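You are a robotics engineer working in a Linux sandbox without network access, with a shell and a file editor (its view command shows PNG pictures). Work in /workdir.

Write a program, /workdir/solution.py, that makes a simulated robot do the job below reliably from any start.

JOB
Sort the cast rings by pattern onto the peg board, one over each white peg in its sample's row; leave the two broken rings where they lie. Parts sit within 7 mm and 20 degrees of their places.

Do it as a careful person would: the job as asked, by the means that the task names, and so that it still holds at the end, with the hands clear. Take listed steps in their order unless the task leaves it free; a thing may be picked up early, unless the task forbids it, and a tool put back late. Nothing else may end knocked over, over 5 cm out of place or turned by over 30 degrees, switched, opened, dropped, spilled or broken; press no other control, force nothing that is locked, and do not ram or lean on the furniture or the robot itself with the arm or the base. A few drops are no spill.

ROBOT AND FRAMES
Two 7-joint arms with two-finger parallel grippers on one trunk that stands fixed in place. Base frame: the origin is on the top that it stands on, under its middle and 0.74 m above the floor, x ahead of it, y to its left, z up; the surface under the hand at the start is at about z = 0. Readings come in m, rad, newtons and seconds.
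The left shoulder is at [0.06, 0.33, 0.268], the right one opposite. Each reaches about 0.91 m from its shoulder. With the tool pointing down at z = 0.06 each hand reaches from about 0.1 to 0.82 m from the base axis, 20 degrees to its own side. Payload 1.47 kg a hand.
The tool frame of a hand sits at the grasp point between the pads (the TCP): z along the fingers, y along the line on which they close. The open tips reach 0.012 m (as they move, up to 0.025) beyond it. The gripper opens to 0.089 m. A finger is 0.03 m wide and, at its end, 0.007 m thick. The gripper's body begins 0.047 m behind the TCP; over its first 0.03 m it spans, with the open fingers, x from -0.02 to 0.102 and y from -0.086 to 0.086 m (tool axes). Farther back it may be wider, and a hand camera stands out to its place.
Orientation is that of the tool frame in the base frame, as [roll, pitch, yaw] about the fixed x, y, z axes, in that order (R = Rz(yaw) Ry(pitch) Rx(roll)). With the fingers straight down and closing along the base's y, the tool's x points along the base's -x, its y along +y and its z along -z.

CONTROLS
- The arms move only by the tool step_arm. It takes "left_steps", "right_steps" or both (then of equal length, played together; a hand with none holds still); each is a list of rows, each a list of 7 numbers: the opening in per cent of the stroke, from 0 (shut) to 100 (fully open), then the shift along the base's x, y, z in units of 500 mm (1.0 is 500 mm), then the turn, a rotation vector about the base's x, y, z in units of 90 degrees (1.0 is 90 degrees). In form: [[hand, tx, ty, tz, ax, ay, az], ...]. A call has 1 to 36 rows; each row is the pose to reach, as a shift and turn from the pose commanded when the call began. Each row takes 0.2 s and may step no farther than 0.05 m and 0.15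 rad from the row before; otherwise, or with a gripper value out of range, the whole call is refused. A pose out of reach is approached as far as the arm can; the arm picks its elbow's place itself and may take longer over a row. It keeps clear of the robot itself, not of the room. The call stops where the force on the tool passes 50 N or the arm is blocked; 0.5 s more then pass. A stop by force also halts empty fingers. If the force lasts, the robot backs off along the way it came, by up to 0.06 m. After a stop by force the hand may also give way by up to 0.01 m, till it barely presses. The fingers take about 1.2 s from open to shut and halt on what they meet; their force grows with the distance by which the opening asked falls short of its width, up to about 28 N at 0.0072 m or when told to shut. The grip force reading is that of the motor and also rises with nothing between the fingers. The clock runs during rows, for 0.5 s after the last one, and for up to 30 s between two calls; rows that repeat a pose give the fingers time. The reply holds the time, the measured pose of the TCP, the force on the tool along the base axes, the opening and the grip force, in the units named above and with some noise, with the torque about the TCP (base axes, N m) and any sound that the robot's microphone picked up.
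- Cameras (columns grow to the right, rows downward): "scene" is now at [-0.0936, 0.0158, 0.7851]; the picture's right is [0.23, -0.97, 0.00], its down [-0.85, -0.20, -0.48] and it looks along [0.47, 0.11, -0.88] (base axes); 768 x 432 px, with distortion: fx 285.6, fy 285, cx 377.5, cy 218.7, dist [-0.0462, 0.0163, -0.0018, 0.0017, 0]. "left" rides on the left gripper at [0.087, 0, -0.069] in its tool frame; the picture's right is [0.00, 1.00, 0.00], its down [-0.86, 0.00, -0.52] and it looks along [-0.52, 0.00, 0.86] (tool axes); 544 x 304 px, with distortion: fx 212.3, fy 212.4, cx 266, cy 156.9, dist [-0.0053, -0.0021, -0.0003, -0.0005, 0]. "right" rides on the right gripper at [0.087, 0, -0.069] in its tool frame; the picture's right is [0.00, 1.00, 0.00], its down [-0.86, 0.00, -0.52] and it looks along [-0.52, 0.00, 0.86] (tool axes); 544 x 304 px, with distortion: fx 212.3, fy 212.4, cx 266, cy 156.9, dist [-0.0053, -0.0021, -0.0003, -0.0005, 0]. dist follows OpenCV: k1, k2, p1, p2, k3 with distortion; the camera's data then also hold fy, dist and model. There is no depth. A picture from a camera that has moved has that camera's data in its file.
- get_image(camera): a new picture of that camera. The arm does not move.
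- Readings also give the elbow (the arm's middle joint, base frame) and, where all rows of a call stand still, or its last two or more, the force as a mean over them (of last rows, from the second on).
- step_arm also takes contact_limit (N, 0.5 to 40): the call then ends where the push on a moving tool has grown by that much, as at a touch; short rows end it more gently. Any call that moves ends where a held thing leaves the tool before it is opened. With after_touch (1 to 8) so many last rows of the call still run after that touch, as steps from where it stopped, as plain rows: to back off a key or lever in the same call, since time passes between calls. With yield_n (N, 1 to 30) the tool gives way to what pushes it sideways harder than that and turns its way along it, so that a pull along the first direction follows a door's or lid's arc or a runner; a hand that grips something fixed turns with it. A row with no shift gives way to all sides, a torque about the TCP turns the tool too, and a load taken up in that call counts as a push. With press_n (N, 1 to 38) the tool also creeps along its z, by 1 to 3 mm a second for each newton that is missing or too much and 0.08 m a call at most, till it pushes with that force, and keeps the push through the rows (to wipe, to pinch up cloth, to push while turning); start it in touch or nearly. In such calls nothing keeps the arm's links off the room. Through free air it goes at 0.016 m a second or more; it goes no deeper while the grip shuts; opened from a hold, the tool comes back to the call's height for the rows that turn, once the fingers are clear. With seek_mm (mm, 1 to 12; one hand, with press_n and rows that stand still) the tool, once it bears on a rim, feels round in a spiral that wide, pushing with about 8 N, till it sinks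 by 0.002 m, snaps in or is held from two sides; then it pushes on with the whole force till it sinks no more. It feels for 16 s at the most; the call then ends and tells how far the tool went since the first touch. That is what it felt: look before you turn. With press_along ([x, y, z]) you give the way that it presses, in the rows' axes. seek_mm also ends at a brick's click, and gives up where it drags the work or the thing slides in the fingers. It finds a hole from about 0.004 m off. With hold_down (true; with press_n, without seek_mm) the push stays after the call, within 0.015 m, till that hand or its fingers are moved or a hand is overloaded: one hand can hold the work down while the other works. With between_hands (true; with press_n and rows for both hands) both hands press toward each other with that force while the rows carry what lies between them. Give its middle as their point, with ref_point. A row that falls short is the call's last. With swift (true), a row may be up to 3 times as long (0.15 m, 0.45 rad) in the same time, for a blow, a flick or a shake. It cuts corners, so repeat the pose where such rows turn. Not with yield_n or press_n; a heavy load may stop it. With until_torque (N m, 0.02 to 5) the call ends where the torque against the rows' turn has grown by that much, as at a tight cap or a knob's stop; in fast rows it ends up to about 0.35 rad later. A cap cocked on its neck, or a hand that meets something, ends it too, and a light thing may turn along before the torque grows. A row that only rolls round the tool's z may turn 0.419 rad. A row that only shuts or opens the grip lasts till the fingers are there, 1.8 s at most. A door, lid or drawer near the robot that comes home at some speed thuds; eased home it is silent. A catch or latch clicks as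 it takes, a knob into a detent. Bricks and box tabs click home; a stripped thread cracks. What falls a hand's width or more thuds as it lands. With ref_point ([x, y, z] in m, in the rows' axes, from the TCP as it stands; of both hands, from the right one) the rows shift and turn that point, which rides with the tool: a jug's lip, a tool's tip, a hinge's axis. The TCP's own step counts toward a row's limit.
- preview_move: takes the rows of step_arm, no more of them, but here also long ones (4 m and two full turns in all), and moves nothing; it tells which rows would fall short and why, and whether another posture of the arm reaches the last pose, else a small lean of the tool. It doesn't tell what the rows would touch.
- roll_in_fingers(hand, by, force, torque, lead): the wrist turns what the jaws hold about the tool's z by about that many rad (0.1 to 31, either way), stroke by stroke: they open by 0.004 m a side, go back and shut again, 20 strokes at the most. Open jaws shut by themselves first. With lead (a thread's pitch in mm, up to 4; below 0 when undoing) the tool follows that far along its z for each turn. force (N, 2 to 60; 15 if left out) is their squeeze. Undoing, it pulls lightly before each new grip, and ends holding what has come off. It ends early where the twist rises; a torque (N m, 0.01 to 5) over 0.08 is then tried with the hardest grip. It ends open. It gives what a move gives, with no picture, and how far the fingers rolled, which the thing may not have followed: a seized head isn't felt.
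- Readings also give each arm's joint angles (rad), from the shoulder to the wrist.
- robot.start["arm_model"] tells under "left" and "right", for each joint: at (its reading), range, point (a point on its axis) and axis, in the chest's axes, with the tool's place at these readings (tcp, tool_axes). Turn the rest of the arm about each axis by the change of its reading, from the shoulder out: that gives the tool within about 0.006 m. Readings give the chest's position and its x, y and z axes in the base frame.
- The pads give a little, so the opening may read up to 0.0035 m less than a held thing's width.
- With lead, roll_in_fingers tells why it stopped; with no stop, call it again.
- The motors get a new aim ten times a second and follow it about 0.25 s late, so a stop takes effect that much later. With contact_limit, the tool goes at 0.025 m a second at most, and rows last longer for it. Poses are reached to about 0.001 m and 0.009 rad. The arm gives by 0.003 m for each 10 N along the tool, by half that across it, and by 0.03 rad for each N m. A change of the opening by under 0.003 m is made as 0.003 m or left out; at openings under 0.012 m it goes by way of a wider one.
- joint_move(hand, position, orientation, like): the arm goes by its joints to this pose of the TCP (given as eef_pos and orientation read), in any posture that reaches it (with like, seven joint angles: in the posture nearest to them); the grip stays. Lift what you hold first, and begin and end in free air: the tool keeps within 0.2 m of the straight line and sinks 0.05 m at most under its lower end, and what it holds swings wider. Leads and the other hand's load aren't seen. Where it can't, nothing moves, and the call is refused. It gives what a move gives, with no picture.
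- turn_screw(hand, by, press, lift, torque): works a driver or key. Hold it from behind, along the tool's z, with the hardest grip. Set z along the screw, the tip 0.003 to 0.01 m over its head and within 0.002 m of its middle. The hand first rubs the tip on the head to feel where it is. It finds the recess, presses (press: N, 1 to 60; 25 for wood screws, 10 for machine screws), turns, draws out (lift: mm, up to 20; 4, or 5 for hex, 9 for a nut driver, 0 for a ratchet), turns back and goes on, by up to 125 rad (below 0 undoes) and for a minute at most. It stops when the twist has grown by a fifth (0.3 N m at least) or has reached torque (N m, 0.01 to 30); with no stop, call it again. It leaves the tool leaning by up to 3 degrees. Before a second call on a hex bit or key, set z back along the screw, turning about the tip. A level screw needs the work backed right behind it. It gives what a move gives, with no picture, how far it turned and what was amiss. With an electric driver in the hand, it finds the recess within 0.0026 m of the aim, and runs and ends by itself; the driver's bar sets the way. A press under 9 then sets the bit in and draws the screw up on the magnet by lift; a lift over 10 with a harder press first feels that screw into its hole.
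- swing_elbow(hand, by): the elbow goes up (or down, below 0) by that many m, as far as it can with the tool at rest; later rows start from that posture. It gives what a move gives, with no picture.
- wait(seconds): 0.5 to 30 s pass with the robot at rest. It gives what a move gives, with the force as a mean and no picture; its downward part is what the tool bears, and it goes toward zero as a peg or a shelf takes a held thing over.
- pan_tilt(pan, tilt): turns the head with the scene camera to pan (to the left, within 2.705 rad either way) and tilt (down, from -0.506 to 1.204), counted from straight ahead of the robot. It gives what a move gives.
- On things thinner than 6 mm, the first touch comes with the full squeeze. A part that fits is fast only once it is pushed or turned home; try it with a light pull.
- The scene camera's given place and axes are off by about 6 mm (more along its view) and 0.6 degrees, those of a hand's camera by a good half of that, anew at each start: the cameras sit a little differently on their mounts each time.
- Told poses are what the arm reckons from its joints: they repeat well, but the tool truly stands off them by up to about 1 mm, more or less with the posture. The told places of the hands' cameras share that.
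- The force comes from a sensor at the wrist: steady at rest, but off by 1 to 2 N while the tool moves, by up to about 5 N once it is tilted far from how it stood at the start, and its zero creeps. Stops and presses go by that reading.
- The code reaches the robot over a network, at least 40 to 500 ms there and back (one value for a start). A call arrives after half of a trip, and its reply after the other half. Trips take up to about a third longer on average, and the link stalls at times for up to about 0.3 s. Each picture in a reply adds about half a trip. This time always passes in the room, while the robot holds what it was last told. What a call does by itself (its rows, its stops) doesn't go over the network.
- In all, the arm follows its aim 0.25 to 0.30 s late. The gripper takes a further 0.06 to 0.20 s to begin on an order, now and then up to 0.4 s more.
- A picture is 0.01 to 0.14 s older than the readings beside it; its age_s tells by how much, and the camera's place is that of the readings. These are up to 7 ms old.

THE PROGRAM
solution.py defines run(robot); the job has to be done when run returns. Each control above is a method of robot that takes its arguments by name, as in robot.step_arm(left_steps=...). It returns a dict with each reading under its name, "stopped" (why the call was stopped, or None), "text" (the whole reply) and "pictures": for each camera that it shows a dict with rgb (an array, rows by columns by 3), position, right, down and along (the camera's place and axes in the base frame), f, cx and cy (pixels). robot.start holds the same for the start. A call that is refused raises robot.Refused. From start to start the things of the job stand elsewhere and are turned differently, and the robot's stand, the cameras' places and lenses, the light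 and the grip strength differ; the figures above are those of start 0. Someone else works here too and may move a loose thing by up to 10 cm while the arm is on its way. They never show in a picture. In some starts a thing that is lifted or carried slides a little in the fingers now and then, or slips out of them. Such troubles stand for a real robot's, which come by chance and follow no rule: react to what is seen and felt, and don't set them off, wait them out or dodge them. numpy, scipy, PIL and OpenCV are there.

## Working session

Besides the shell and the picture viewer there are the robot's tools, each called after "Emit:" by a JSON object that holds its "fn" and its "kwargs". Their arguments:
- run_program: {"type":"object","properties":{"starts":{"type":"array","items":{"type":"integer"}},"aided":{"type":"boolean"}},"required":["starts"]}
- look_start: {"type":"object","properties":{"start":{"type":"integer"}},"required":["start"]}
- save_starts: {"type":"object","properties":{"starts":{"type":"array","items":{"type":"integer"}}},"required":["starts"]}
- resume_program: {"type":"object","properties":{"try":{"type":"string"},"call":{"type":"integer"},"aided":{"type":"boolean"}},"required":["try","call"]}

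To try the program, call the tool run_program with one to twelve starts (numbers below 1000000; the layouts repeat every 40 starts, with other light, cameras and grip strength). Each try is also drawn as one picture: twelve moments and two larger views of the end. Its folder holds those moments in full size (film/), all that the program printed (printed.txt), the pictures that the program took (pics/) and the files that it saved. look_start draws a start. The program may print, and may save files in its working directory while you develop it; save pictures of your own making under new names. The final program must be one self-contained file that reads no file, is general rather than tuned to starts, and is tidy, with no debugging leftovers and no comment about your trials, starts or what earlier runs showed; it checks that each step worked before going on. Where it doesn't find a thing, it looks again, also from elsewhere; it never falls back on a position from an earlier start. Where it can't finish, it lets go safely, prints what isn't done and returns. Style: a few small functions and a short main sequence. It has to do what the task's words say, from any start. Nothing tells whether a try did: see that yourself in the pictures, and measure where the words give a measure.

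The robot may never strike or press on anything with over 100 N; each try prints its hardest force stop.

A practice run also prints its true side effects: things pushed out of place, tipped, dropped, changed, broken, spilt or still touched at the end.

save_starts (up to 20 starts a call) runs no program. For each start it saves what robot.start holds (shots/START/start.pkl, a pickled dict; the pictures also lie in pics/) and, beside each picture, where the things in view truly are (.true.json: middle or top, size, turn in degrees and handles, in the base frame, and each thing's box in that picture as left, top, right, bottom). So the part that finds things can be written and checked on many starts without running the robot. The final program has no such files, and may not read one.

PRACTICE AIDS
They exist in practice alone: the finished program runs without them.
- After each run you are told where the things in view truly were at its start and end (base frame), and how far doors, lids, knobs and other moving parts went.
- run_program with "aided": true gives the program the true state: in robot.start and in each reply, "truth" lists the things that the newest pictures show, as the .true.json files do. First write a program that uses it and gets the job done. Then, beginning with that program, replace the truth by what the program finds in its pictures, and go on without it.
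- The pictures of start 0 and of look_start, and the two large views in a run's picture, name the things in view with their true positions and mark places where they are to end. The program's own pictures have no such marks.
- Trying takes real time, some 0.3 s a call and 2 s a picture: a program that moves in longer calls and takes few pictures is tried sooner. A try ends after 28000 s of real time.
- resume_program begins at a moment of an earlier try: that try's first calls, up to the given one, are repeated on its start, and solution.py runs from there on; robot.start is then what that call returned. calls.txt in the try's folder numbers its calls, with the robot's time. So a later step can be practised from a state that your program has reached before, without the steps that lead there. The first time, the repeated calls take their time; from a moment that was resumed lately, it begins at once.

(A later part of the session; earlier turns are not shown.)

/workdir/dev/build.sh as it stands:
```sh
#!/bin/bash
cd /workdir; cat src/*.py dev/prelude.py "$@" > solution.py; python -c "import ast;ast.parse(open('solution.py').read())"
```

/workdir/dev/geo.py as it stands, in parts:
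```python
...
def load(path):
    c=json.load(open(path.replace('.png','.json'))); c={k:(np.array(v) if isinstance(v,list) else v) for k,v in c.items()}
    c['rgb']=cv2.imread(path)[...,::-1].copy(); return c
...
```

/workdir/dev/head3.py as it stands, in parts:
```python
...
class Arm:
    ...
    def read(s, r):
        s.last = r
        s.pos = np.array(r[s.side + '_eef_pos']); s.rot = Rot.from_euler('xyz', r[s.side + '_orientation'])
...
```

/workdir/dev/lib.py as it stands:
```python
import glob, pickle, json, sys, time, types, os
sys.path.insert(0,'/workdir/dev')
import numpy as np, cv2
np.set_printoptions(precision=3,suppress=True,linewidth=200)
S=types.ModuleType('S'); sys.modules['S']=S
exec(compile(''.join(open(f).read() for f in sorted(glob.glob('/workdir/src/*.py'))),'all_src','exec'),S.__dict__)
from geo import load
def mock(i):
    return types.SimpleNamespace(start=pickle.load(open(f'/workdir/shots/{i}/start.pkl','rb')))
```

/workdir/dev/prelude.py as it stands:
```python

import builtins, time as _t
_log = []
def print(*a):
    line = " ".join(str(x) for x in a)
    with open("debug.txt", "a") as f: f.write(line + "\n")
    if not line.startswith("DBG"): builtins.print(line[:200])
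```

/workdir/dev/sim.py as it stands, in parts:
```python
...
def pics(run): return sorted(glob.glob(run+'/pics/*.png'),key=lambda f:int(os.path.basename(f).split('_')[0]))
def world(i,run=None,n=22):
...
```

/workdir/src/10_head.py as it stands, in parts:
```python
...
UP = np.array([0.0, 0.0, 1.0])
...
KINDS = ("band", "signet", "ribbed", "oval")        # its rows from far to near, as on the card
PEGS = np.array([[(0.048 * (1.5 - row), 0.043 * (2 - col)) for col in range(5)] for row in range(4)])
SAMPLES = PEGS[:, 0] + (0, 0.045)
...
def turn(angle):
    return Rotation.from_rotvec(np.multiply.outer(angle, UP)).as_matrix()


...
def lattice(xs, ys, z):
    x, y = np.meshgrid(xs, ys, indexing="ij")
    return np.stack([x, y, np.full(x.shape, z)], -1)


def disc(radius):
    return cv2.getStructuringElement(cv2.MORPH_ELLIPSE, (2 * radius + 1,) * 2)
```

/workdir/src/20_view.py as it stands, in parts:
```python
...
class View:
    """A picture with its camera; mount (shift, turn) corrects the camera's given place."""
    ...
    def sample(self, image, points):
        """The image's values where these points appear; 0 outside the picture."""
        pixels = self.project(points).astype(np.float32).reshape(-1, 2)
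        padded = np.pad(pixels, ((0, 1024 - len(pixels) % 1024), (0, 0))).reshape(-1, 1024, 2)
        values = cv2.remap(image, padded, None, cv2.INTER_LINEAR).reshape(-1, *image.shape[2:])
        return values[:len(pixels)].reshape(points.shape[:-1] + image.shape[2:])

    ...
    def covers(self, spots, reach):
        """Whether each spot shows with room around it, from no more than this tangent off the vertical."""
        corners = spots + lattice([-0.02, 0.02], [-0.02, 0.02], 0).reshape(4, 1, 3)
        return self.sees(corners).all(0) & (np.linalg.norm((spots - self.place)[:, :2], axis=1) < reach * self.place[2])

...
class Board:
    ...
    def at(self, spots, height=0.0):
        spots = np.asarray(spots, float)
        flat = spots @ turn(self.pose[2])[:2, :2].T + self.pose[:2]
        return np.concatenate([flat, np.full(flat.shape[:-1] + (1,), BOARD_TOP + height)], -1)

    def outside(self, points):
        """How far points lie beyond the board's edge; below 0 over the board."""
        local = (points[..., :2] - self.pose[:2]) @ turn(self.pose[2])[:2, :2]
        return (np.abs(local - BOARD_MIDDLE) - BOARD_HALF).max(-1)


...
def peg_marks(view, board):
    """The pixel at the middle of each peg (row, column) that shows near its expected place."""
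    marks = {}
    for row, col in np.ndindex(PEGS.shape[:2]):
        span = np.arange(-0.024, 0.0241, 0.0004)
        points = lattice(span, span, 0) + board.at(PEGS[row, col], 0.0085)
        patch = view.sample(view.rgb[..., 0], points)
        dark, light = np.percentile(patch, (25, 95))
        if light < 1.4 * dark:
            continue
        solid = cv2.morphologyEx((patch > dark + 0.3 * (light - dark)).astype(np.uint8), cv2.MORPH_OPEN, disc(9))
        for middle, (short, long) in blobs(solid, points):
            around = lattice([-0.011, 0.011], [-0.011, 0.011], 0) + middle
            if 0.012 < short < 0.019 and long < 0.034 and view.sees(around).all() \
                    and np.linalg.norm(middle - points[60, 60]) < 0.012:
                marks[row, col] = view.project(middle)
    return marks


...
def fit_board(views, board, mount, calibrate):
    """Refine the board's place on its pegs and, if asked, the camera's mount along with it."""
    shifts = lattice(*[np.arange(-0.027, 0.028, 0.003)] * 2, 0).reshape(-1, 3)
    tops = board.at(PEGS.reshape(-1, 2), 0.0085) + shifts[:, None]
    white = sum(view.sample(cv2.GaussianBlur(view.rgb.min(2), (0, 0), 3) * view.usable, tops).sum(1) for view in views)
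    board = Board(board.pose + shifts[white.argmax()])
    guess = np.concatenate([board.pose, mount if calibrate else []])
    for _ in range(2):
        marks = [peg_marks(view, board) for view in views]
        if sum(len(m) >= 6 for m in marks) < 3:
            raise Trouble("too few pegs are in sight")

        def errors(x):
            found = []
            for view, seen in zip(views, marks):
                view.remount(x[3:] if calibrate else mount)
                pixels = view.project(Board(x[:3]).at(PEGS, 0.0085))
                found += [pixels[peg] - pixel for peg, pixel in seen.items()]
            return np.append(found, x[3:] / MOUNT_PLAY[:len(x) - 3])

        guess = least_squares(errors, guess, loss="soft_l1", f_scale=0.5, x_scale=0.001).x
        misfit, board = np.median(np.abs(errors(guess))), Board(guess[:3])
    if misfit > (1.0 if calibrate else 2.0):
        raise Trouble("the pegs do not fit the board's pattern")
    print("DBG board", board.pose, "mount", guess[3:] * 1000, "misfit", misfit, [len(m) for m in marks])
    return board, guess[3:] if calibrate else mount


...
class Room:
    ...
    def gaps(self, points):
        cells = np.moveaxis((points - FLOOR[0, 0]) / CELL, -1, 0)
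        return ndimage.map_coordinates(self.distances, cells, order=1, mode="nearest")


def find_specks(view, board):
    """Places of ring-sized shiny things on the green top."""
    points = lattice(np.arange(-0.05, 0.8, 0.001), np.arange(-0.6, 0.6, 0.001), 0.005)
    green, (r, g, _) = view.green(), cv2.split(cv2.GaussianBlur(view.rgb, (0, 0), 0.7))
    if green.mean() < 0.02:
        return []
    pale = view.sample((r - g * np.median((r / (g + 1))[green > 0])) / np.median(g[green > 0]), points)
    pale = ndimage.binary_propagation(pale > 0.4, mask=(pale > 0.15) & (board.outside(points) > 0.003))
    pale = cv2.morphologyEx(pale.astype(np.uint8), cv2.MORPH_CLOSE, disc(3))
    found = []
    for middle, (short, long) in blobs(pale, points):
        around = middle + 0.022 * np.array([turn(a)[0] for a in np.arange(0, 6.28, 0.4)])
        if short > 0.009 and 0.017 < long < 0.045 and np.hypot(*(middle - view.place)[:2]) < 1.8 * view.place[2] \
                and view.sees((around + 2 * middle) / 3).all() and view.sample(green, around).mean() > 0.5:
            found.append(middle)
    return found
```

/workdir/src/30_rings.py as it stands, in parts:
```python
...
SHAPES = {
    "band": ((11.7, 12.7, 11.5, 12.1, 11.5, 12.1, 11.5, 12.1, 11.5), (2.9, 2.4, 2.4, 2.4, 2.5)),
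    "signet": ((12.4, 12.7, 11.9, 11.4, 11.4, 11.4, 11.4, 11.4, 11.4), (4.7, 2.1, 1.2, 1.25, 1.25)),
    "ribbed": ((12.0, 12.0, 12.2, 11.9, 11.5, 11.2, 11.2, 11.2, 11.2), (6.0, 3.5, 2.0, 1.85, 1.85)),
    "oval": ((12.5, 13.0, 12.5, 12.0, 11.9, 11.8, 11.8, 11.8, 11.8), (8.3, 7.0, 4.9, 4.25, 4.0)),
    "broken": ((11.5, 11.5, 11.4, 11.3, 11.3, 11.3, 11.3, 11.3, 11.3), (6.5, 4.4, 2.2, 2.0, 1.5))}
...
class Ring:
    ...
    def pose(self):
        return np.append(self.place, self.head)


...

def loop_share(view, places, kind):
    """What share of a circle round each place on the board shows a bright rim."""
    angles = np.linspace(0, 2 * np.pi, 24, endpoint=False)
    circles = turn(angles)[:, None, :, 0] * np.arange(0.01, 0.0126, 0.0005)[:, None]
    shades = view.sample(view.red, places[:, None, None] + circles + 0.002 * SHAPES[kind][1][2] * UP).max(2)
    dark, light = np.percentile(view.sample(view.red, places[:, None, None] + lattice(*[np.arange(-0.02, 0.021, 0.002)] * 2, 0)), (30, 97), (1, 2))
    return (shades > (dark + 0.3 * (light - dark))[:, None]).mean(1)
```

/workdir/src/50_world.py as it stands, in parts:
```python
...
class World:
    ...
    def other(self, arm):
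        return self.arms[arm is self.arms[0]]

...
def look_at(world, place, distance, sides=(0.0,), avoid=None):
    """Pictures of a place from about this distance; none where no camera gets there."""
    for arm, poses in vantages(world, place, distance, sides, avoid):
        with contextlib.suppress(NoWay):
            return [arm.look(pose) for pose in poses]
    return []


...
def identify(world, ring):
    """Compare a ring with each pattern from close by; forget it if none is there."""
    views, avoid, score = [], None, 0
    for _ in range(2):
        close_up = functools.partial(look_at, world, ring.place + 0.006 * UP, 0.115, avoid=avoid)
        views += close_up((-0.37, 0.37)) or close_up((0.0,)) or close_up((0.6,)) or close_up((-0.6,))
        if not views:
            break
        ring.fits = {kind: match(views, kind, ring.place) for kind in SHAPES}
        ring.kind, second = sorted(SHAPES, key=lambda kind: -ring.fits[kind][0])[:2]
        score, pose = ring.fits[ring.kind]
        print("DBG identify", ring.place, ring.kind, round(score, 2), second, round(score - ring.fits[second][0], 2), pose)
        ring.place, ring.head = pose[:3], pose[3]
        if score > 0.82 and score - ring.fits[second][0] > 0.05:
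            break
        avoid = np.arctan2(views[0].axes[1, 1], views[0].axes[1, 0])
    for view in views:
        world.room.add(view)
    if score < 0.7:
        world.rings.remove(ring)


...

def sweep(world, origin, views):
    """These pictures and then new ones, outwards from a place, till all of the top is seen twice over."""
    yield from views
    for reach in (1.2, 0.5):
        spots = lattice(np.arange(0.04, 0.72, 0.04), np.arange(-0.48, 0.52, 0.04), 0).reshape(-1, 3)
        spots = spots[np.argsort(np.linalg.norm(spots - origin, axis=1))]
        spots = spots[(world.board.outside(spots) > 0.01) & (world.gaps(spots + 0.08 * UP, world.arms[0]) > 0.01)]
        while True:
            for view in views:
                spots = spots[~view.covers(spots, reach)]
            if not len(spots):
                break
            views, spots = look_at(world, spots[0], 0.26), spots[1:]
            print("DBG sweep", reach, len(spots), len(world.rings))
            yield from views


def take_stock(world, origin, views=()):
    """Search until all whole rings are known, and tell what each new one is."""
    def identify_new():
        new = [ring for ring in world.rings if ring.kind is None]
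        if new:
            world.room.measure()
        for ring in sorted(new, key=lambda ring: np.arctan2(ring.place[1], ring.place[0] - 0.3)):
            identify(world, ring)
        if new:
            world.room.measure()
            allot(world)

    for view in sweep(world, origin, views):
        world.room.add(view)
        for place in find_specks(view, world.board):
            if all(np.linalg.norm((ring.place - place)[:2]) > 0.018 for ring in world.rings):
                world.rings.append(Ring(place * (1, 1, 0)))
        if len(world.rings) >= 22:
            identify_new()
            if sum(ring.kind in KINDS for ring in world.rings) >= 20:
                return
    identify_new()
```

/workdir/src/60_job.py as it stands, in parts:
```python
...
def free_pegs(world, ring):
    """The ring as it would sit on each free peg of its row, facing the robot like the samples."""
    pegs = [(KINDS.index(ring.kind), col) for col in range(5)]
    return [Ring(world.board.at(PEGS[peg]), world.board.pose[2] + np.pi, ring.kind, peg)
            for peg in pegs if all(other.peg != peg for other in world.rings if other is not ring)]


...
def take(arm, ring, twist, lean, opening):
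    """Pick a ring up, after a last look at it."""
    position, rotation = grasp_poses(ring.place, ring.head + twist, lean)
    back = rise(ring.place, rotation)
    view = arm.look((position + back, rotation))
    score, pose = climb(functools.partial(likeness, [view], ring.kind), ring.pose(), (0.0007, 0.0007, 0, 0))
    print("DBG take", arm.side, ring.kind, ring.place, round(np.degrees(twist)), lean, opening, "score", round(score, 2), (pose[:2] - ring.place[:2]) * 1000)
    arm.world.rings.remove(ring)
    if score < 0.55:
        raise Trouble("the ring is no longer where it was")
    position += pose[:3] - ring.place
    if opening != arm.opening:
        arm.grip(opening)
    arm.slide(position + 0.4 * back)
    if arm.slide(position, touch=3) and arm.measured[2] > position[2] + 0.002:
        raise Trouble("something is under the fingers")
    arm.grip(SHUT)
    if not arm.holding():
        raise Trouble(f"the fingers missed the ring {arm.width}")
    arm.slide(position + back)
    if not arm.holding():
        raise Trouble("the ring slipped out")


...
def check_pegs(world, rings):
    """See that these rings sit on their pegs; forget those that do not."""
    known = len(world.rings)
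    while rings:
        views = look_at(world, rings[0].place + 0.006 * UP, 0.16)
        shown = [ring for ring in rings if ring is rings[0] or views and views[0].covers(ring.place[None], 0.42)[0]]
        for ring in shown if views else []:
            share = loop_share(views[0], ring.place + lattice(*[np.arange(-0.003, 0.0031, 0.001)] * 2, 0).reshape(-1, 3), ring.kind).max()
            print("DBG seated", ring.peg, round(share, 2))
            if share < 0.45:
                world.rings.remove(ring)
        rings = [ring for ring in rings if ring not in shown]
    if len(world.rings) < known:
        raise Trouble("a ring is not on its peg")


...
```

```bash
cd /workdir && python - <<'E'
p='src/30_rings.py'; s=open(p).read()
old=s[s.index('def loop_share'):]
new='''def loop_share(view, places, kind):
    """What share of a circle round each place on the board shows a bright rim."""
    angles = np.linspace(0, 2 * np.pi, 24, endpoint=False)
    circles = turn(angles)[:, None, :, 0] * np.arange(0.01, 0.0126, 0.0005)[:, None]
    shades = view.sample(view.red, places[:, None, None] + circles + 0.002 * SHAPES[kind][1][2] * UP).max(2)
    around = view.sample(view.red, places[:, None, None] + square(0.02, 0.002))
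    dark, light = np.percentile(around, (30, 97), (1, 2))
    return (shades > (dark + 0.3 * (light - dark))[:, None]).mean(1)


def find_loops(view, board):
    """Places of rings on the board, other than the samples, as far as a close picture shows them."""
    spots = board.at(square(0.2, 0.002).reshape(-1, 3)[:, :2])
    spots = spots[(board.outside(spots) < 0) & (cdist(spots, board.at(SAMPLES)).min(1) > 0.02)]
    spots = spots[view.covers(spots, 0.45)]
    if view.place[2] > 0.22 or not len(spots):
        return []
    shares = np.max([loop_share(view, spots, kind) for kind in ("band", "oval")], 0)
    return [spots[i] for i in np.argsort(-shares) if shares[i] > 0.85]


'''
s=s.replace(old,new); open(p,'w').write(s)
p='src/10_head.py'; s=open(p).read()
s=s.replace('''def disc(radius):''','''def square(reach, step):
    return lattice(*[np.arange(-reach, reach + step / 2, step)] * 2, 0)


def disc(radius):''')
open(p,'w').write(s)
p='src/20_view.py'; s=open(p).read()
s=s.replace('''        span = np.arange(-0.024, 0.0241, 0.0004)
        points = lattice(span, span, 0) + board''','''        points = square(0.024, 0.0004) + board''')
s=s.replace("lattice([-0.02, 0.02], [-0.02, 0.02], 0).reshape(4, 1, 3)","square(0.02, 0.04).reshape(4, 1, 3)")
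s=s.replace("lattice([-0.011, 0.011], [-0.011, 0.011], 0) + middle","square(0.011, 0.022) + middle")
s=s.replace("lattice(*[np.arange(-0.027, 0.028, 0.003)] * 2, 0).reshape(-1, 3)","square(0.027, 0.003).reshape(-1, 3)")
open(p,'w').write(s)
p='src/60_job.py'; s=open(p).read()
s=s.replace("lattice(*[np.arange(-0.003, 0.0031, 0.001)] * 2, 0).reshape(-1, 3)","square(0.003, 0.001).reshape(-1, 3)").replace("if share < 0.45","if share < 0.7")
s=s.replace('''    pegs = [(KINDS.index(ring.kind), col) for col in range(5)]
    return [Ring(world.board.at(PEGS[peg]), world.board.pose[2] + np.pi, ring.kind, peg)
            for peg in pegs if all(other.peg != peg for other in world.rings if other is not ring)]
''','''    row, board = KINDS.index(ring.kind), world.board
    seats = [Ring(board.at(PEGS[row, col]), board.pose[2] + np.pi, ring.kind, (row, col)) for col in range(5)]
    return [seat for seat in seats
            if all(np.linalg.norm(other.place - seat.place) > 0.03 for other in world.rings if other is not ring)]
''')
open(p,'w').write(s)
E
cat > dev/b.py <<'E'
from sim import *
import collections
for st in (1,7,3):
    run=f'runs/014_start{st}'; log=open(run+'/debug.txt').read(); c=collections.Counter(); t=time.time(); n=0
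    ms=re.findall(r'DBG board \[(.*?)\] mount \[(.*?)\]',log)
    B=S.Board(np.mean([np.array(m[0].split(),float) for m in ms[:2]],0)); mount={'left':np.array(ms[0][1].split(),float)/1000,'right':np.array(ms[1][1].split(),float)/1000}
    for f in pics(run)[4:]:
        side='left' if 'left' in f else 'right' if 'right' in f else None
        if not side: continue
        v=S.View(load(f),mount[side]); n+=1
        for p in S.find_loops(v,B):
            d=np.linalg.norm(B.at(S.PEGS.reshape(-1,2))-p,axis=1).min()
            c[int(d*1000)]+=1
            if d>0.009: print(f,p,d,v.place)
    print(st,sorted(c.items()),(time.time()-t)/n)
E
python dev/b.py | tail -30
```

```text
1 [(0, 77), (1, 87), (2, 188), (3, 43), (4, 55), (5, 8)] 0.15754322210947672
runs/014_start7/pics/251_left.png [ 0.422 -0.072  0.014] 0.023853720883753222 [ 0.462 -0.038  0.139]
runs/014_start7/pics/251_left.png [ 0.422 -0.074  0.014] 0.02500000000000007 [ 0.462 -0.038  0.139]
runs/014_start7/pics/251_left.png [ 0.424 -0.076  0.014] 0.02780287754891579 [ 0.462 -0.038  0.139]
runs/014_start7/pics/288_right.png [ 0.424 -0.118  0.014] 0.027202941017470988 [ 0.459 -0.082  0.141]
runs/014_start7/pics/288_right.png [ 0.424 -0.114  0.014] 0.02505992817228348 [ 0.459 -0.082  0.141]
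runs/014_start7/pics/288_right.png [ 0.424 -0.116  0.014] 0.026076809620810715 [ 0.459 -0.082  0.141]
runs/014_start7/pics/687_right.png [ 0.344 -0.196  0.014] 0.012806248474865538 [ 0.403 -0.154  0.211]
runs/014_start7/pics/777_right.png [ 0.342 -0.198  0.014] 0.015620499351813156 [ 0.403 -0.155  0.211]
runs/014_start7/pics/852_right.png [ 0.342 -0.198  0.014] 0.015620499351813156 [ 0.404 -0.154  0.211]
7 [(0, 697), (1, 879), (2, 2210), (3, 329), (4, 548), (5, 32), (12, 1), (15, 2), (23, 1), (25, 2), (26, 1), (27, 2)] 0.35338691734287836
runs/014_start3/pics/786_right.png [ 0.391 -0.198  0.014] 0.014142135623730739 [ 0.429 -0.182  0.171]
3 [(0, 158), (1, 227), (2, 466), (3, 187), (4, 215), (5, 36), (6, 36), (7, 3), (14, 1)] 0.2113525146966452
```

```bash
cd /workdir && python - <<'E'
import cv2,numpy as np
fs=['runs/014_start7/pics/251_left.png','runs/014_start7/pics/687_right.png','runs/014_start3/pics/786_right.png']
cv2.imwrite('/tmp/m.png',np.hstack([cv2.imread(f) for f in fs]))
E
```

```text
(no output)
```

View /tmp/m.png

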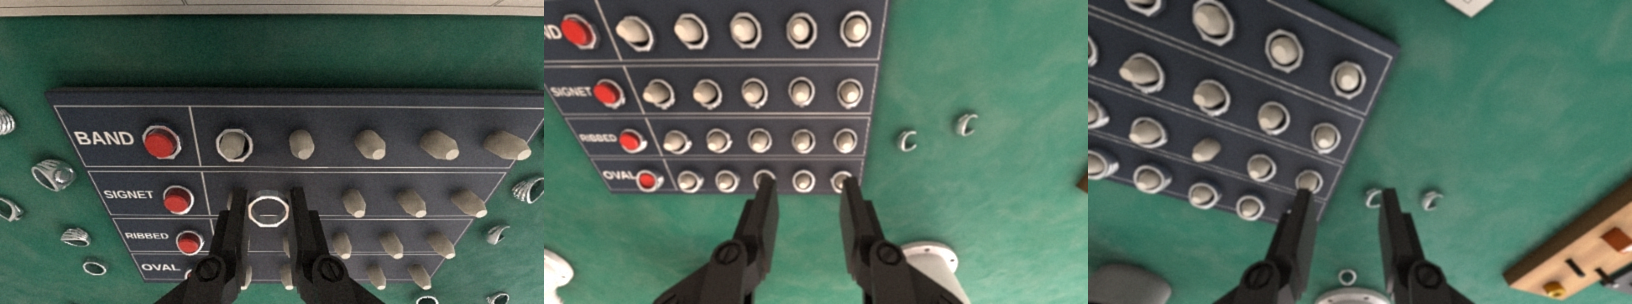

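```bash
cd /workdir && python - <<'E'
p='src/30_rings.py'; s=open(p).read()
s=s.replace('''    around = view.sample(view.red, places[:, None, None] + square(0.02, 0.002))
    dark, light = np.percentile(around, (30, 97), (1, 2))
    return (shades > (dark + 0.3 * (light - dark))[:, None]).mean(1)
''','''    dark, light = np.percentile(view.sample(view.red, places[:, None, None] + square(0.018, 0.006)), (30, 97))
    return (shades > dark + 0.3 * (light - dark)).mean(1)
''')
open(p,'w').write(s)
E
python dev/b.py | tail -30
cat > dev/c.py <<'E'
from sim import *
b=[]
for st in (1,7,3):
    run=f'runs/014_start{st}'; log=open(run+'/debug.txt').read()
    ms=re.findall(r'DBG board \[(.*?)\] mount \[(.*?)\]',log)
    B=S.Board(np.mean([np.array(m[0].split(),float) for m in ms[:2]],0)); mount={'left':np.array(ms[0][1].split(),float)/1000,'right':np.array(ms[1][1].split(),float)/1000}
    for f in pics(run)[4:]:
        side='left' if 'left' in f else 'right' if 'right' in f else None
        if not side: continue
        v=S.View(load(f),mount[side])
        if not 0.14<v.place[2]<0.22: continue
        for peg in np.ndindex(4,5):
            p=B.at(S.PEGS[peg])
            if v.covers(p[None],0.42)[0]:
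                b.append(S.loop_share(v,p+S.square(0.003,0.001).reshape(-1,3),S.KINDS[peg[0]]).max())
print(np.bincount(np.round(np.array(b)*24).astype(int),minlength=25))
E
python dev/c.py
```

```text
runs/014_start3/pics/456_right.png [ 0.343 -0.198  0.014] 0.014142135623730779 [ 0.364 -0.171  0.134]
runs/014_start3/pics/456_right.png [ 0.343 -0.196  0.014] 0.012806248474865521 [ 0.364 -0.171  0.134]
runs/014_start3/pics/456_right.png [ 0.339 -0.198  0.014] 0.01720465053408506 [ 0.364 -0.171  0.134]
runs/014_start3/pics/456_right.png [ 0.339 -0.2    0.014] 0.018439088914585584 [ 0.364 -0.171  0.134]
runs/014_start3/pics/497_right.png [ 0.295 -0.198  0.014] 0.014142135623730817 [ 0.333 -0.15   0.172]
runs/014_start3/pics/580_right.png [ 0.341 -0.2    0.014] 0.01697056274847697 [ 0.392 -0.16   0.204]
runs/014_start3/pics/580_right.png [ 0.339 -0.2    0.014] 0.018439088914585584 [ 0.392 -0.16   0.204]
runs/014_start3/pics/646_right.png [ 0.247 -0.104  0.014] 0.01019803902718545 [ 0.312 -0.075  0.205]
runs/014_start3/pics/646_right.png [ 0.247 -0.106  0.014] 0.010770329614268844 [ 0.312 -0.075  0.205]
runs/014_start3/pics/650_right.png [ 0.341 -0.2    0.014] 0.01697056274847697 [ 0.393 -0.16   0.205]
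runs/014_start3/pics/650_right.png [ 0.345 -0.2    0.014] 0.014422205101855793 [ 0.393 -0.16   0.205]
runs/014_start3/pics/728_right.png [ 0.247 -0.104  0.014] 0.01019803902718545 [ 0.312 -0.075  0.205]
runs/014_start3/pics/728_right.png [ 0.247 -0.106  0.014] 0.010770329614268844 [ 0.312 -0.075  0.205]
runs/014_start3/pics/732_right.png [ 0.341 -0.2    0.014] 0.01697056274847697 [ 0.393 -0.161  0.205]
runs/014_start3/pics/732_right.png [ 0.343 -0.2    0.014] 0.015620499351813137 [ 0.393 -0.161  0.205]
runs/014_start3/pics/732_right.png [ 0.343 -0.198  0.014] 0.014142135623730779 [ 0.393 -0.161  0.205]
runs/014_start3/pics/774_right.png [ 0.247 -0.018  0.014] 0.010198039027185437 [0.31  0.045 0.205]
runs/014_start3/pics/776_right.png [ 0.247 -0.104  0.014] 0.01019803902718545 [ 0.312 -0.075  0.205]
runs/014_start3/pics/776_right.png [ 0.247 -0.106  0.014] 0.010770329614268844 [ 0.312 -0.075  0.205]
runs/014_start3/pics/780_right.png [ 0.345 -0.2    0.014] 0.014422205101855793 [ 0.392 -0.161  0.205]
runs/014_start3/pics/780_right.png [ 0.339 -0.2    0.014] 0.018439088914585584 [ 0.392 -0.161  0.205]
runs/014_start3/pics/780_right.png [ 0.343 -0.198  0.014] 0.014142135623730779 [ 0.392 -0.161  0.205]
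runs/014_start3/pics/780_right.png [ 0.343 -0.196  0.014] 0.012806248474865521 [ 0.392 -0.161  0.205]
runs/014_start3/pics/786_right.png [ 0.391 -0.198  0.014] 0.014142135623730739 [ 0.429 -0.182  0.171]
runs/014_start3/pics/792_right.png [ 0.345 -0.194  0.014] 0.0099999999999998 [ 0.376 -0.129  0.171]
runs/014_start3/pics/792_right.png [ 0.345 -0.196  0.014] 0.011313708498984568 [ 0.376 -0.129  0.171]
runs/014_start3/pics/792_right.png [ 0.343 -0.196  0.014] 0.012806248474865521 [ 0.376 -0.129  0.171]
runs/014_start3/pics/792_right.png [ 0.341 -0.196  0.014] 0.014422205101855785 [ 0.376 -0.129  0.171]
runs/014_start3/pics/792_right.png [ 0.341 -0.198  0.014] 0.015620499351813137 [ 0.376 -0.129  0.171]
3 [(0, 164), (1, 238), (2, 491), (3, 202), (4, 261), (5, 42), (6, 39), (7, 12), (8, 9), (9, 1), (10, 7), (11, 1), (12, 3), (14, 8), (15, 2), (16, 5), (17, 1), (18, 3)] 0.09400249182522952
[  0   0   0   0   0   0   4  47  72  48  38  15  10   0   0   0   0   0   0   0   0   0   2  10 885]
```

```bash
cd /workdir && sed -i 's/spots\[(board.outside(spots) < 0) \&/spots[(board.outside(spots) < -0.01) \&/' src/30_rings.py && sed -i 's/if d>0.009/if d>0.014/' dev/b.py && python dev/b.py | tail -12
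python - <<'E'
p='/workdir/src/50_world.py'; s=open(p).read()
old=s[s.index('def sweep'):s.index('def take_stock')]
new='''def sweep(world, origin, views):
    """These pictures and then new ones, outwards from a place: of the top, of the board, and of the top again."""
    yield from views
    for on_board, distance, reach in ((False, 0.26, 1.2), (True, 0.16, 0.4), (False, 0.26, 0.5)):
        spots = lattice(np.arange(0.04, 0.72, 0.03), np.arange(-0.48, 0.52, 0.03), 0).reshape(-1, 3)
        spots = spots[np.argsort(np.linalg.norm(spots - origin, axis=1))]
        spots = spots[(world.board.outside(spots) < 0) == on_board]
        spots = spots[world.gaps(spots + 0.08 * UP, world.arms[0]) > 0.01]
        while True:
            for view in views:
                spots = spots[~view.covers(spots, reach)]
            if not len(spots):
                break
            views, spots = look_at(world, spots[0], distance), spots[1:]
            print("DBG sweep", reach, len(spots), len(world.rings))
            yield from views


'''
s=s.replace(old,new)
s=s.replace('''        for place in find_specks(view, world.board):
            if all(np.linalg.norm((ring.place - place)[:2]) > 0.018 for ring in world.rings):
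                world.rings.append(Ring(place * (1, 1, 0)))
''','''        for place in find_specks(view, world.board) + find_loops(view, world.board):
            if all(np.linalg.norm((ring.place - place)[:2]) > 0.018 for ring in world.rings):
                world.rings.append(Ring(place))
''')
s=s.replace("    if score < 0.7:\n        world.rings.remove(ring)","    if score < (0.45 if ring.place[2] else 0.7):       # pegs clutter the picture of a ring on the board\n        world.rings.remove(ring)")
open(p,'w').write(s)
p='/workdir/src/20_view.py'; s=open(p).read()
s=s.replace("            found.append(middle)\n","            found.append(middle * (1, 1, 0))\n"); open(p,'w').write(s)
p='/workdir/src/60_job.py'; s=open(p).read()
s=s.replace("    if score < 0.55:","    if score < (0.35 if ring.place[2] else 0.55):"); open(p,'w').write(s)
E
dev/build.sh
```

```text
runs/014_start3/pics/650_right.png [ 0.341 -0.2    0.014] 0.01697056274847697 [ 0.393 -0.16   0.205]
runs/014_start3/pics/732_right.png [ 0.341 -0.2    0.014] 0.01697056274847697 [ 0.393 -0.161  0.205]
runs/014_start3/pics/732_right.png [ 0.343 -0.2    0.014] 0.015620499351813137 [ 0.393 -0.161  0.205]
runs/014_start3/pics/732_right.png [ 0.343 -0.198  0.014] 0.014142135623730779 [ 0.393 -0.161  0.205]
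runs/014_start3/pics/780_right.png [ 0.345 -0.2    0.014] 0.014422205101855793 [ 0.392 -0.161  0.205]
runs/014_start3/pics/780_right.png [ 0.343 -0.198  0.014] 0.014142135623730779 [ 0.392 -0.161  0.205]
runs/014_start3/pics/780_right.png [ 0.339 -0.2    0.014] 0.018439088914585584 [ 0.392 -0.161  0.205]
runs/014_start3/pics/786_right.png [ 0.391 -0.198  0.014] 0.014142135623730739 [ 0.429 -0.182  0.171]
runs/014_start3/pics/790_right.png [ 0.343 -0.198  0.014] 0.014142135623730779 [ 0.376 -0.172  0.171]
runs/014_start3/pics/792_right.png [ 0.341 -0.196  0.014] 0.014422205101855785 [ 0.376 -0.129  0.171]
runs/014_start3/pics/792_right.png [ 0.341 -0.198  0.014] 0.015620499351813137 [ 0.376 -0.129  0.171]
3 [(0, 166), (1, 238), (2, 491), (3, 200), (4, 259), (5, 42), (6, 37), (7, 12), (8, 9), (9, 1), (10, 7), (11, 1), (12, 3), (14, 9), (15, 2), (16, 5), (17, 2), (18, 3)] 0.07105057187132784
```

```bash
cd /workdir && python - <<'E'
p='src/30_rings.py'; s=open(p).read()
old=s[s.index('def loop_share'):]
new='''def loop_share(view, places, kind):
    """By how much more of a circle round each place on the board is bright at a ring's rim than outside it."""
    radii = np.append(np.arange(0.01, 0.0126, 0.0005), 0.018)
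    circles = turn(np.radians(np.arange(0, 360, 15)))[:, None, :, 0] * radii[:, None]
    shades = view.sample(view.red, places[:, None, None] + circles + 0.002 * SHAPES[kind][1][2] * UP)
    dark, light = np.percentile(view.sample(view.red, places[:, None, None] + square(0.018, 0.006)), (30, 97))
    bright = shades > dark + 0.3 * (light - dark)
    return bright[..., :-1].any(2).mean(1) - bright[..., -1].mean(1) / 2


def find_loops(view, board):
    """Places of rings on the board, other than the samples, as far as a close picture shows them."""
    spots = board.at(square(0.2, 0.002).reshape(-1, 3)[:, :2])
    spots = spots[(board.outside(spots) < -0.005) & (cdist(spots, board.at(SAMPLES)).min(1) > 0.02)]
    spots = spots[view.covers(spots, 0.45)]
    if view.place[2] > 0.22 or not len(spots):
        return []
    shares = np.max([loop_share(view, spots, kind) for kind in ("band", "oval")], 0)
    return [spots[i] for i in np.argsort(-shares) if shares[i] > 0.78]


'''
s=s.replace(old,new); open(p,'w').write(s)
E
sed -i 's/if d>0.014/if d>0.009/' dev/b.py;  python dev/b.py | tail -12; python dev/c.py
```

```text
runs/014_start1/pics/453_right.png [ 0.343 -0.146  0.014] 0.014422205101855802 [ 0.382 -0.086  0.175]
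1 [(0, 90), (1, 106), (2, 222), (3, 61), (4, 84), (5, 12), (6, 2), (14, 1)] 0.056882737477620446
runs/014_start7/pics/687_right.png [ 0.342 -0.198  0.014] 0.015620499351813156 [ 0.403 -0.154  0.211]
7 [(0, 722), (1, 1030), (2, 2719), (3, 631), (4, 865), (5, 83), (6, 30), (15, 1)] 0.12648993730545044
runs/014_start3/pics/456_right.png [ 0.339 -0.198  0.014] 0.01720465053408506 [ 0.364 -0.171  0.134]
runs/014_start3/pics/602_right.png [ 0.249 -0.196  0.014] 0.011313708498984627 [ 0.284 -0.149  0.172]
runs/014_start3/pics/732_right.png [ 0.343 -0.198  0.014] 0.014142135623730779 [ 0.393 -0.161  0.205]
3 [(0, 179), (1, 258), (2, 545), (3, 247), (4, 308), (5, 61), (6, 60), (7, 8), (8, 8), (11, 1), (14, 1), (17, 1)] 0.07739285322336051
[  0   0   0   0   0   0   8  53  76  38  43   8   8   0   0   0   0   0   0   0   0   0   2  10 885]
```

```bash
cd /workdir && sed -i 's/shares\[i\] > 0.78/shares[i] > 0.85/' src/30_rings.py && sed -i 's/(ring.place - place)\[:2\]) > 0.018/(ring.place - place)[:2]) > 0.019/' src/50_world.py && python dev/b.py | tail -5; dev/build.sh
```

```text
1 [(0, 79), (1, 88), (2, 189), (3, 47), (4, 54), (5, 6)] 0.05539942423502604
7 [(0, 704), (1, 909), (2, 2294), (3, 371), (4, 574), (5, 30), (6, 8)] 0.12170055386138288
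3 [(0, 163), (1, 238), (2, 479), (3, 187), (4, 229), (5, 38), (6, 36), (7, 3), (8, 4)] 0.08192375335064563
```

Emit:
{"fn": "run_program", "kwargs": {"starts": [4,6,9,14]}}

```text
start 4: the program ran to its end; ended at 558 s after 364 calls; force stops 0; side effects: none; picture: runs/019_start4/film.png
truly, at the start (base frame, m): cast band ring middle [0.394, 0.354, 0.003], turned -21.0 degrees; cast band ring middle [0.078, 0.207, 0.003], turned 166.0 degrees; cast band ring middle [0.329, 0.227, 0.003], turned 17.0 degrees; cast band ring middle [0.429, 0.301, 0.003], turned -154.0 degrees; cast signet ring middle [0.14, 0.109, 0.003], turned 179.0 degrees; cast signet ring middle [0.353, -0.354, 0.003], turned 98.0 degrees; cast signet ring middle [0.154, -0.311, 0.003], turned -52.0 degrees; cast signet ring middle [0.396, -0.286, 0.003], turned -67.0 degrees; cast signet ring middle [0.286, 0.291, 0.003], turned -120.0 degrees; cast ribbed ring middle [0.235, 0.188, 0.004], turned 18.0 degrees; cast ribbed ring middle [0.304, -0.215, 0.004], turned 139.0 degrees; cast ribbed ring middle [0.379, 0.195, 0.004], turned -130.0 degrees; cast ribbed ring middle [0.101, -0.195, 0.004], turned 159.0 degrees; cast ribbed ring middle [0.32, -0.276, 0.004], turned -44.0 degrees; cast oval ring middle [0.154, -0.217, 0.006], turned -153.0 degrees; cast oval ring middle [0.367, -0.215, 0.006], turned -171.0 degrees
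truly, at the end (base frame, m): cast band ring middle [0.353, -0.01, 0.017], turned -179.0 degrees; cast band ring middle [0.352, -0.14, 0.017], turned 179.0 degrees; cast band ring middle [0.351, -0.096, 0.017], turned 179.0 degrees; cast band ring middle [0.352, 0.033, 0.017], turned 180.0 degrees; cast band ring middle [0.353, -0.052, 0.017], turned -179.0 degrees; cast signet ring middle [0.14, 0.109, 0.003], turned 179.0 degrees; cast signet ring middle [0.353, -0.354, 0.003], turned 98.0 degrees; cast signet ring middle [0.158, -0.296, 0.003], turned -65.0 degrees; cast signet ring middle [0.396, -0.286, 0.003], turned -67.0 degrees; cast signet ring middle [0.288, 0.301, 0.003], turned -109.0 degrees; cast ribbed ring middle [0.235, 0.188, 0.004], turned 18.0 degrees; cast ribbed ring middle [0.304, -0.215, 0.004], turned 139.0 degrees; cast ribbed ring middle [0.379, 0.195, 0.004], turned -130.0 degrees; cast ribbed ring middle [0.101, -0.195, 0.004], turned 159.0 degrees; cast ribbed ring middle [0.32, -0.276, 0.004], turned -44.0 degrees; cast oval ring middle [0.154, -0.217, 0.006], turned -153.0 degrees
Looking again: stopped in row 3 (left hand): the held thing left the tool; the commanded pose is now the measured one.
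Looking again: the fingers missed the ring 0.004.
Looking again: the hand fell short.
Looking again: the hand fell short.
Looking again: the hand fell short.
Looking again: the hand fell short.
Looking again: the hand fell short.
Looking again: the hand fell short.
Looking again: the hand fell short.
Looking again: the hand fell short.
Looking again: the hand fell short.
Looking again: the hand fell short.
Looking again: the hand fell short.
Looking again: the hand fell short.
Looking again: the hand fell short.
Looking again: the hand fell short.
Looking again: the hand fell short.
Looking again: the hand fell short.
Looking again: the hand fell short.
Looking again: the hand fell short.
Looking again: the hand fell short.
Looking again: the hand fell short.
Looking again: the hand fell short.
Looking again: the hand fell short.
Looking again: the hand fell short.
Looking again: the hand fell short.
Looking again: the hand fell short.
Looking again: the hand fell short.
Looking again: the hand fell short.
Looking again: the hand fell short.
Looking again: the hand fell short.
Looking again: the hand fell short.
Looking again: the hand fell short.
Looking again: the hand fell short.
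Looking again: the hand fell short.
Looking again: the hand fell short.
Looking again: the hand fell short.
Looking again: the hand fell short.
Looking again: the hand fell short.
Looking again: the hand fell short.
Looking again: the hand fell short.
Looking again: the hand fell short.
Looking again: the hand fell short.
band: 5 of 5 rings on their pegs
signet: 0 of 5 rings on their pegs - not done
ribbed: 0 of 5 rings on their pegs - not done
oval: 0 of 5 rings on their pegs - not done

start 6: the program ran to its end; ended at 831 s after 493 calls; force stops 0; side effects: none; picture: runs/019_start6/film.png
truly, at the start (base frame, m): cast band ring middle [0.417, 0.287, 0.003], turned 20.0 degrees; cast band ring middle [0.042, 0.168, 0.003], turned 136.0 degrees; cast band ring middle [0.085, 0.114, 0.003], turned 47.0 degrees; cast band ring middle [0.377, 0.222, 0.003], turned 7.0 degrees; cast band ring middle [0.532, 0.194, 0.003], turned 67.0 degrees; cast signet ring middle [0.149, 0.112, 0.003], turned -133.0 degrees; cast signet ring middle [0.364, -0.375, 0.003], turned 100.0 degrees; cast signet ring middle [0.204, -0.402, 0.003], turned -67.0 degrees; cast signet ring middle [0.428, -0.37, 0.003], turned -103.0 degrees; cast signet ring middle [0.26, 0.221, 0.003], turned -166.0 degrees; cast ribbed ring middle [0.295, 0.132, 0.004], turned 24.0 degrees; cast ribbed ring middle [0.348, -0.251, 0.004], turned 118.0 degrees; cast ribbed ring middle [0.398, 0.13, 0.004], turned -131.0 degrees; cast ribbed ring middle [0.378, -0.302, 0.004], turned -46.0 degrees; cast oval ring middle [0.134, -0.225, 0.006], turned -137.0 degrees; cast oval ring middle [0.413, -0.255, 0.006], turned 175.0 degrees
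truly, at the end (base frame, m): cast band ring middle [0.4, -0.06, 0.017], turned -180.0 degrees; cast band ring middle [0.402, -0.104, 0.017], turned -179.0 degrees; cast band ring middle [0.148, 0.062, 0.003], turned 50.0 degrees; cast band ring middle [0.399, -0.016, 0.017], turned 180.0 degrees; cast band ring middle [0.4, -0.146, 0.017], turned 179.0 degrees; cast signet ring middle [0.351, -0.059, 0.017], turned 178.0 degrees; cast signet ring middle [0.353, -0.188, 0.017], turned 180.0 degrees; cast signet ring middle [0.353, -0.103, 0.017], turned 177.0 degrees; cast signet ring middle [0.352, -0.146, 0.017], turned -180.0 degrees; cast signet ring middle [0.352, -0.016, 0.017], turned -179.0 degrees; cast ribbed ring middle [0.305, -0.014, 0.018], turned -160.0 degrees; cast ribbed ring middle [0.305, -0.189, 0.018], turned -179.0 degrees; cast ribbed ring middle [0.306, -0.06, 0.018], turned -180.0 degrees; cast ribbed ring middle [0.306, -0.146, 0.018], turned 177.0 degrees; cast oval ring middle [0.134, -0.225, 0.006], turned -137.0 degrees; cast oval ring middle [0.413, -0.255, 0.006], turned 175.0 degrees
Looking again: the peg is not where it was.
Looking again: the fingers missed the ring 0.0.
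Looking again: the hand fell short.
Looking again: the hand fell short.
Looking again: the hand fell short.
Looking again: the hand fell short.
Looking again: the hand fell short.
Looking again: the hand fell short.
Looking again: the hand fell short.
Looking again: the hand fell short.
Looking again: the hand fell short.
Looking again: the hand fell short.
Looking again: the hand fell short.
Looking again: the hand fell short.
Looking again: the hand fell short.
Looking again: the hand fell short.
Looking again: the hand fell short.
Looking again: the hand fell short.
Looking again: the hand fell short.
Looking again: the hand fell short.
Looking again: the hand fell short.
Looking again: the hand fell short.
Looking again: the hand fell short.
Looking again: the hand fell short.
Looking again: the hand fell short.
Looking again: the hand fell short.
Looking again: the hand fell short.
Looking again: the hand fell short.
Looking again: the hand fell short.
Looking again: the hand fell short.
Looking again: the hand fell short.
Looking again: the hand fell short.
Looking again: the hand fell short.
band: 4 of 5 rings on their pegs - not done
signet: 5 of 5 rings on their pegs
ribbed: 4 of 5 rings on their pegs - not done
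oval: 0 of 5 rings on their pegs - not done

start 9: the program ran to its end; ended at 1130 s after 718 calls; force stops 0; side effects: none; picture: runs/019_start9/film.png
truly, at the start (base frame, m): cast band ring middle [0.268, 0.333, 0.003], turned 9.0 degrees; cast band ring middle [0.21, 0.253, 0.003], turned -161.0 degrees; cast band ring middle [0.044, 0.219, 0.003], turned 147.0 degrees; cast band ring middle [0.367, 0.288, 0.003], turned 74.0 degrees; cast band ring middle [0.456, 0.248, 0.003], turned -141.0 degrees; cast signet ring middle [0.12, 0.195, 0.003], turned -175.0 degrees; cast signet ring middle [0.395, -0.329, 0.003], turned 101.0 degrees; cast signet ring middle [0.128, -0.217, 0.003], turned 2.0 degrees; cast signet ring middle [0.387, -0.284, 0.003], turned -88.0 degrees; cast signet ring middle [0.368, 0.195, 0.003], turned -128.0 degrees; cast ribbed ring middle [0.142, 0.114, 0.004], turned 46.0 degrees; cast ribbed ring middle [0.322, -0.213, 0.004], turned 128.0 degrees; cast ribbed ring middle [0.267, 0.184, 0.004], turned -104.0 degrees; cast ribbed ring middle [0.17, -0.37, 0.004], turned 162.0 degrees; cast ribbed ring middle [0.339, -0.271, 0.004], turned -36.0 degrees; cast oval ring middle [0.142, -0.161, 0.006], turned -150.0 degrees
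truly, at the end (base frame, m): cast band ring middle [0.351, -0.138, 0.017], turned 179.0 degrees; cast band ring middle [0.351, 0.032, 0.017], turned -179.0 degrees; cast band ring middle [0.351, -0.053, 0.017], turned 179.0 degrees; cast band ring middle [0.351, -0.009, 0.017], turned -180.0 degrees; cast band ring middle [0.351, -0.095, 0.017], turned -179.0 degrees; cast signet ring middle [0.301, -0.009, 0.017], turned 178.0 degrees; cast signet ring middle [0.301, -0.095, 0.017], turned 177.0 degrees; cast signet ring middle [0.301, -0.054, 0.017], turned -179.0 degrees; cast signet ring middle [0.301, -0.14, 0.017], turned 179.0 degrees; cast signet ring middle [0.302, 0.035, 0.017], turned -180.0 degrees; cast ribbed ring middle [0.255, -0.009, 0.018], turned 180.0 degrees; cast ribbed ring middle [0.254, -0.14, 0.018], turned 166.0 degrees; cast ribbed ring middle [0.253, 0.034, 0.018], turned 179.0 degrees; cast ribbed ring middle [0.255, -0.054, 0.018], turned -179.0 degrees; cast ribbed ring middle [0.256, -0.095, 0.018], turned 179.0 degrees; cast oval ring middle [0.208, -0.053, 0.02], turned 179.0 degrees
Looking again: the ring is no longer where it was.
Looking again: the ring is no longer where it was.
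Looking again: the ring is no longer where it was.
Looking again: the ring is no longer where it was.
band: 5 of 5 rings on their pegs
signet: 5 of 5 rings on their pegs
ribbed: 5 of 5 rings on their pegs
oval: 4 of 5 rings on their pegs - not done

start 14: the program ran to its end; ended at 2291 s after 1217 calls; force stops 0; side effects: none; picture: runs/019_start14/film.png
truly, at the start (base frame, m): cast band ring middle [0.317, 0.33, 0.003], turned 80.0 degrees; cast band ring middle [0.176, 0.392, 0.003], turned -40.0 degrees; cast band ring middle [0.126, 0.15, 0.003], turned -31.0 degrees; cast band ring middle [0.361, 0.259, 0.003], turned 100.0 degrees; cast band ring middle [0.477, 0.229, 0.003], turned 64.0 degrees; cast signet ring middle [0.068, 0.093, 0.003], turned -170.0 degrees; cast signet ring middle [0.323, -0.304, 0.003], turned 78.0 degrees; cast signet ring middle [0.169, -0.333, 0.003], turned -10.0 degrees; cast signet ring middle [0.394, -0.285, 0.003], turned -32.0 degrees; cast signet ring middle [0.237, 0.251, 0.003], turned -147.0 degrees; cast ribbed ring middle [0.12, 0.095, 0.004], turned 49.0 degrees; cast ribbed ring middle [0.298, -0.201, 0.004], turned 138.0 degrees; cast ribbed ring middle [0.34, 0.194, 0.004], turned -149.0 degrees; cast ribbed ring middle [0.103, -0.254, 0.004], turned -140.0 degrees; cast ribbed ring middle [0.336, -0.253, 0.004], turned -37.0 degrees; cast oval ring middle [0.138, -0.178, 0.006], turned -102.0 degrees
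truly, at the end (base frame, m): cast band ring middle [0.35, -0.011, 0.017], turned -180.0 degrees; cast band ring middle [0.352, -0.139, 0.017], turned 180.0 degrees; cast band ring middle [0.351, -0.053, 0.017], turned -180.0 degrees; cast band ring middle [0.351, 0.033, 0.017], turned -179.0 degrees; cast band ring middle [0.35, -0.096, 0.017], turned 180.0 degrees; cast signet ring middle [0.301, -0.053, 0.017], turned 178.0 degrees; cast signet ring middle [0.301, -0.139, 0.017], turned -179.0 degrees; cast signet ring middle [0.169, -0.333, 0.003], turned -10.0 degrees; cast signet ring middle [0.304, -0.095, 0.017], turned -179.0 degrees; cast signet ring middle [0.301, 0.033, 0.017], turned -179.0 degrees; cast ribbed ring middle [0.254, -0.01, 0.018], turned 180.0 degrees; cast ribbed ring middle [0.254, -0.14, 0.018], turned 177.0 degrees; cast ribbed ring middle [0.256, 0.032, 0.018], turned -178.0 degrees; cast ribbed ring middle [0.254, -0.054, 0.018], turned 179.0 degrees; cast ribbed ring middle [0.256, -0.096, 0.018], turned 179.0 degrees; cast oval ring middle [0.209, -0.095, 0.02], turned -180.0 degrees
Looking again: the ring is no longer where it was.
Looking again: something is under the fingers.
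Looking again: the ring is no longer where it was.
Looking again: the peg is not where it was.
Looking again: the ring is no longer where it was.
Looking again: something is under the fingers.
Looking again: the ring is no longer where it was.
Looking again: the peg is not where it was.
Looking again: the ring is no longer where it was.
Looking again: something is under the fingers.
Looking again: the ring is no longer where it was.
Looking again: the peg is not where it was.
Looking again: the peg is not where it was.
Looking again: the peg is not where it was.
Looking again: the peg is not where it was.
Looking again: the peg is not where it was.
Looking again: the peg is not where it was.
Looking again: the peg is not where it was.
Looking again: the peg is not where it was.
band: 5 of 5 rings on their pegs
signet: 4 of 5 rings on their pegs - not done
ribbed: 5 of 5 rings on their pegs
oval: 3 of 5 rings on their pegs - not done
```

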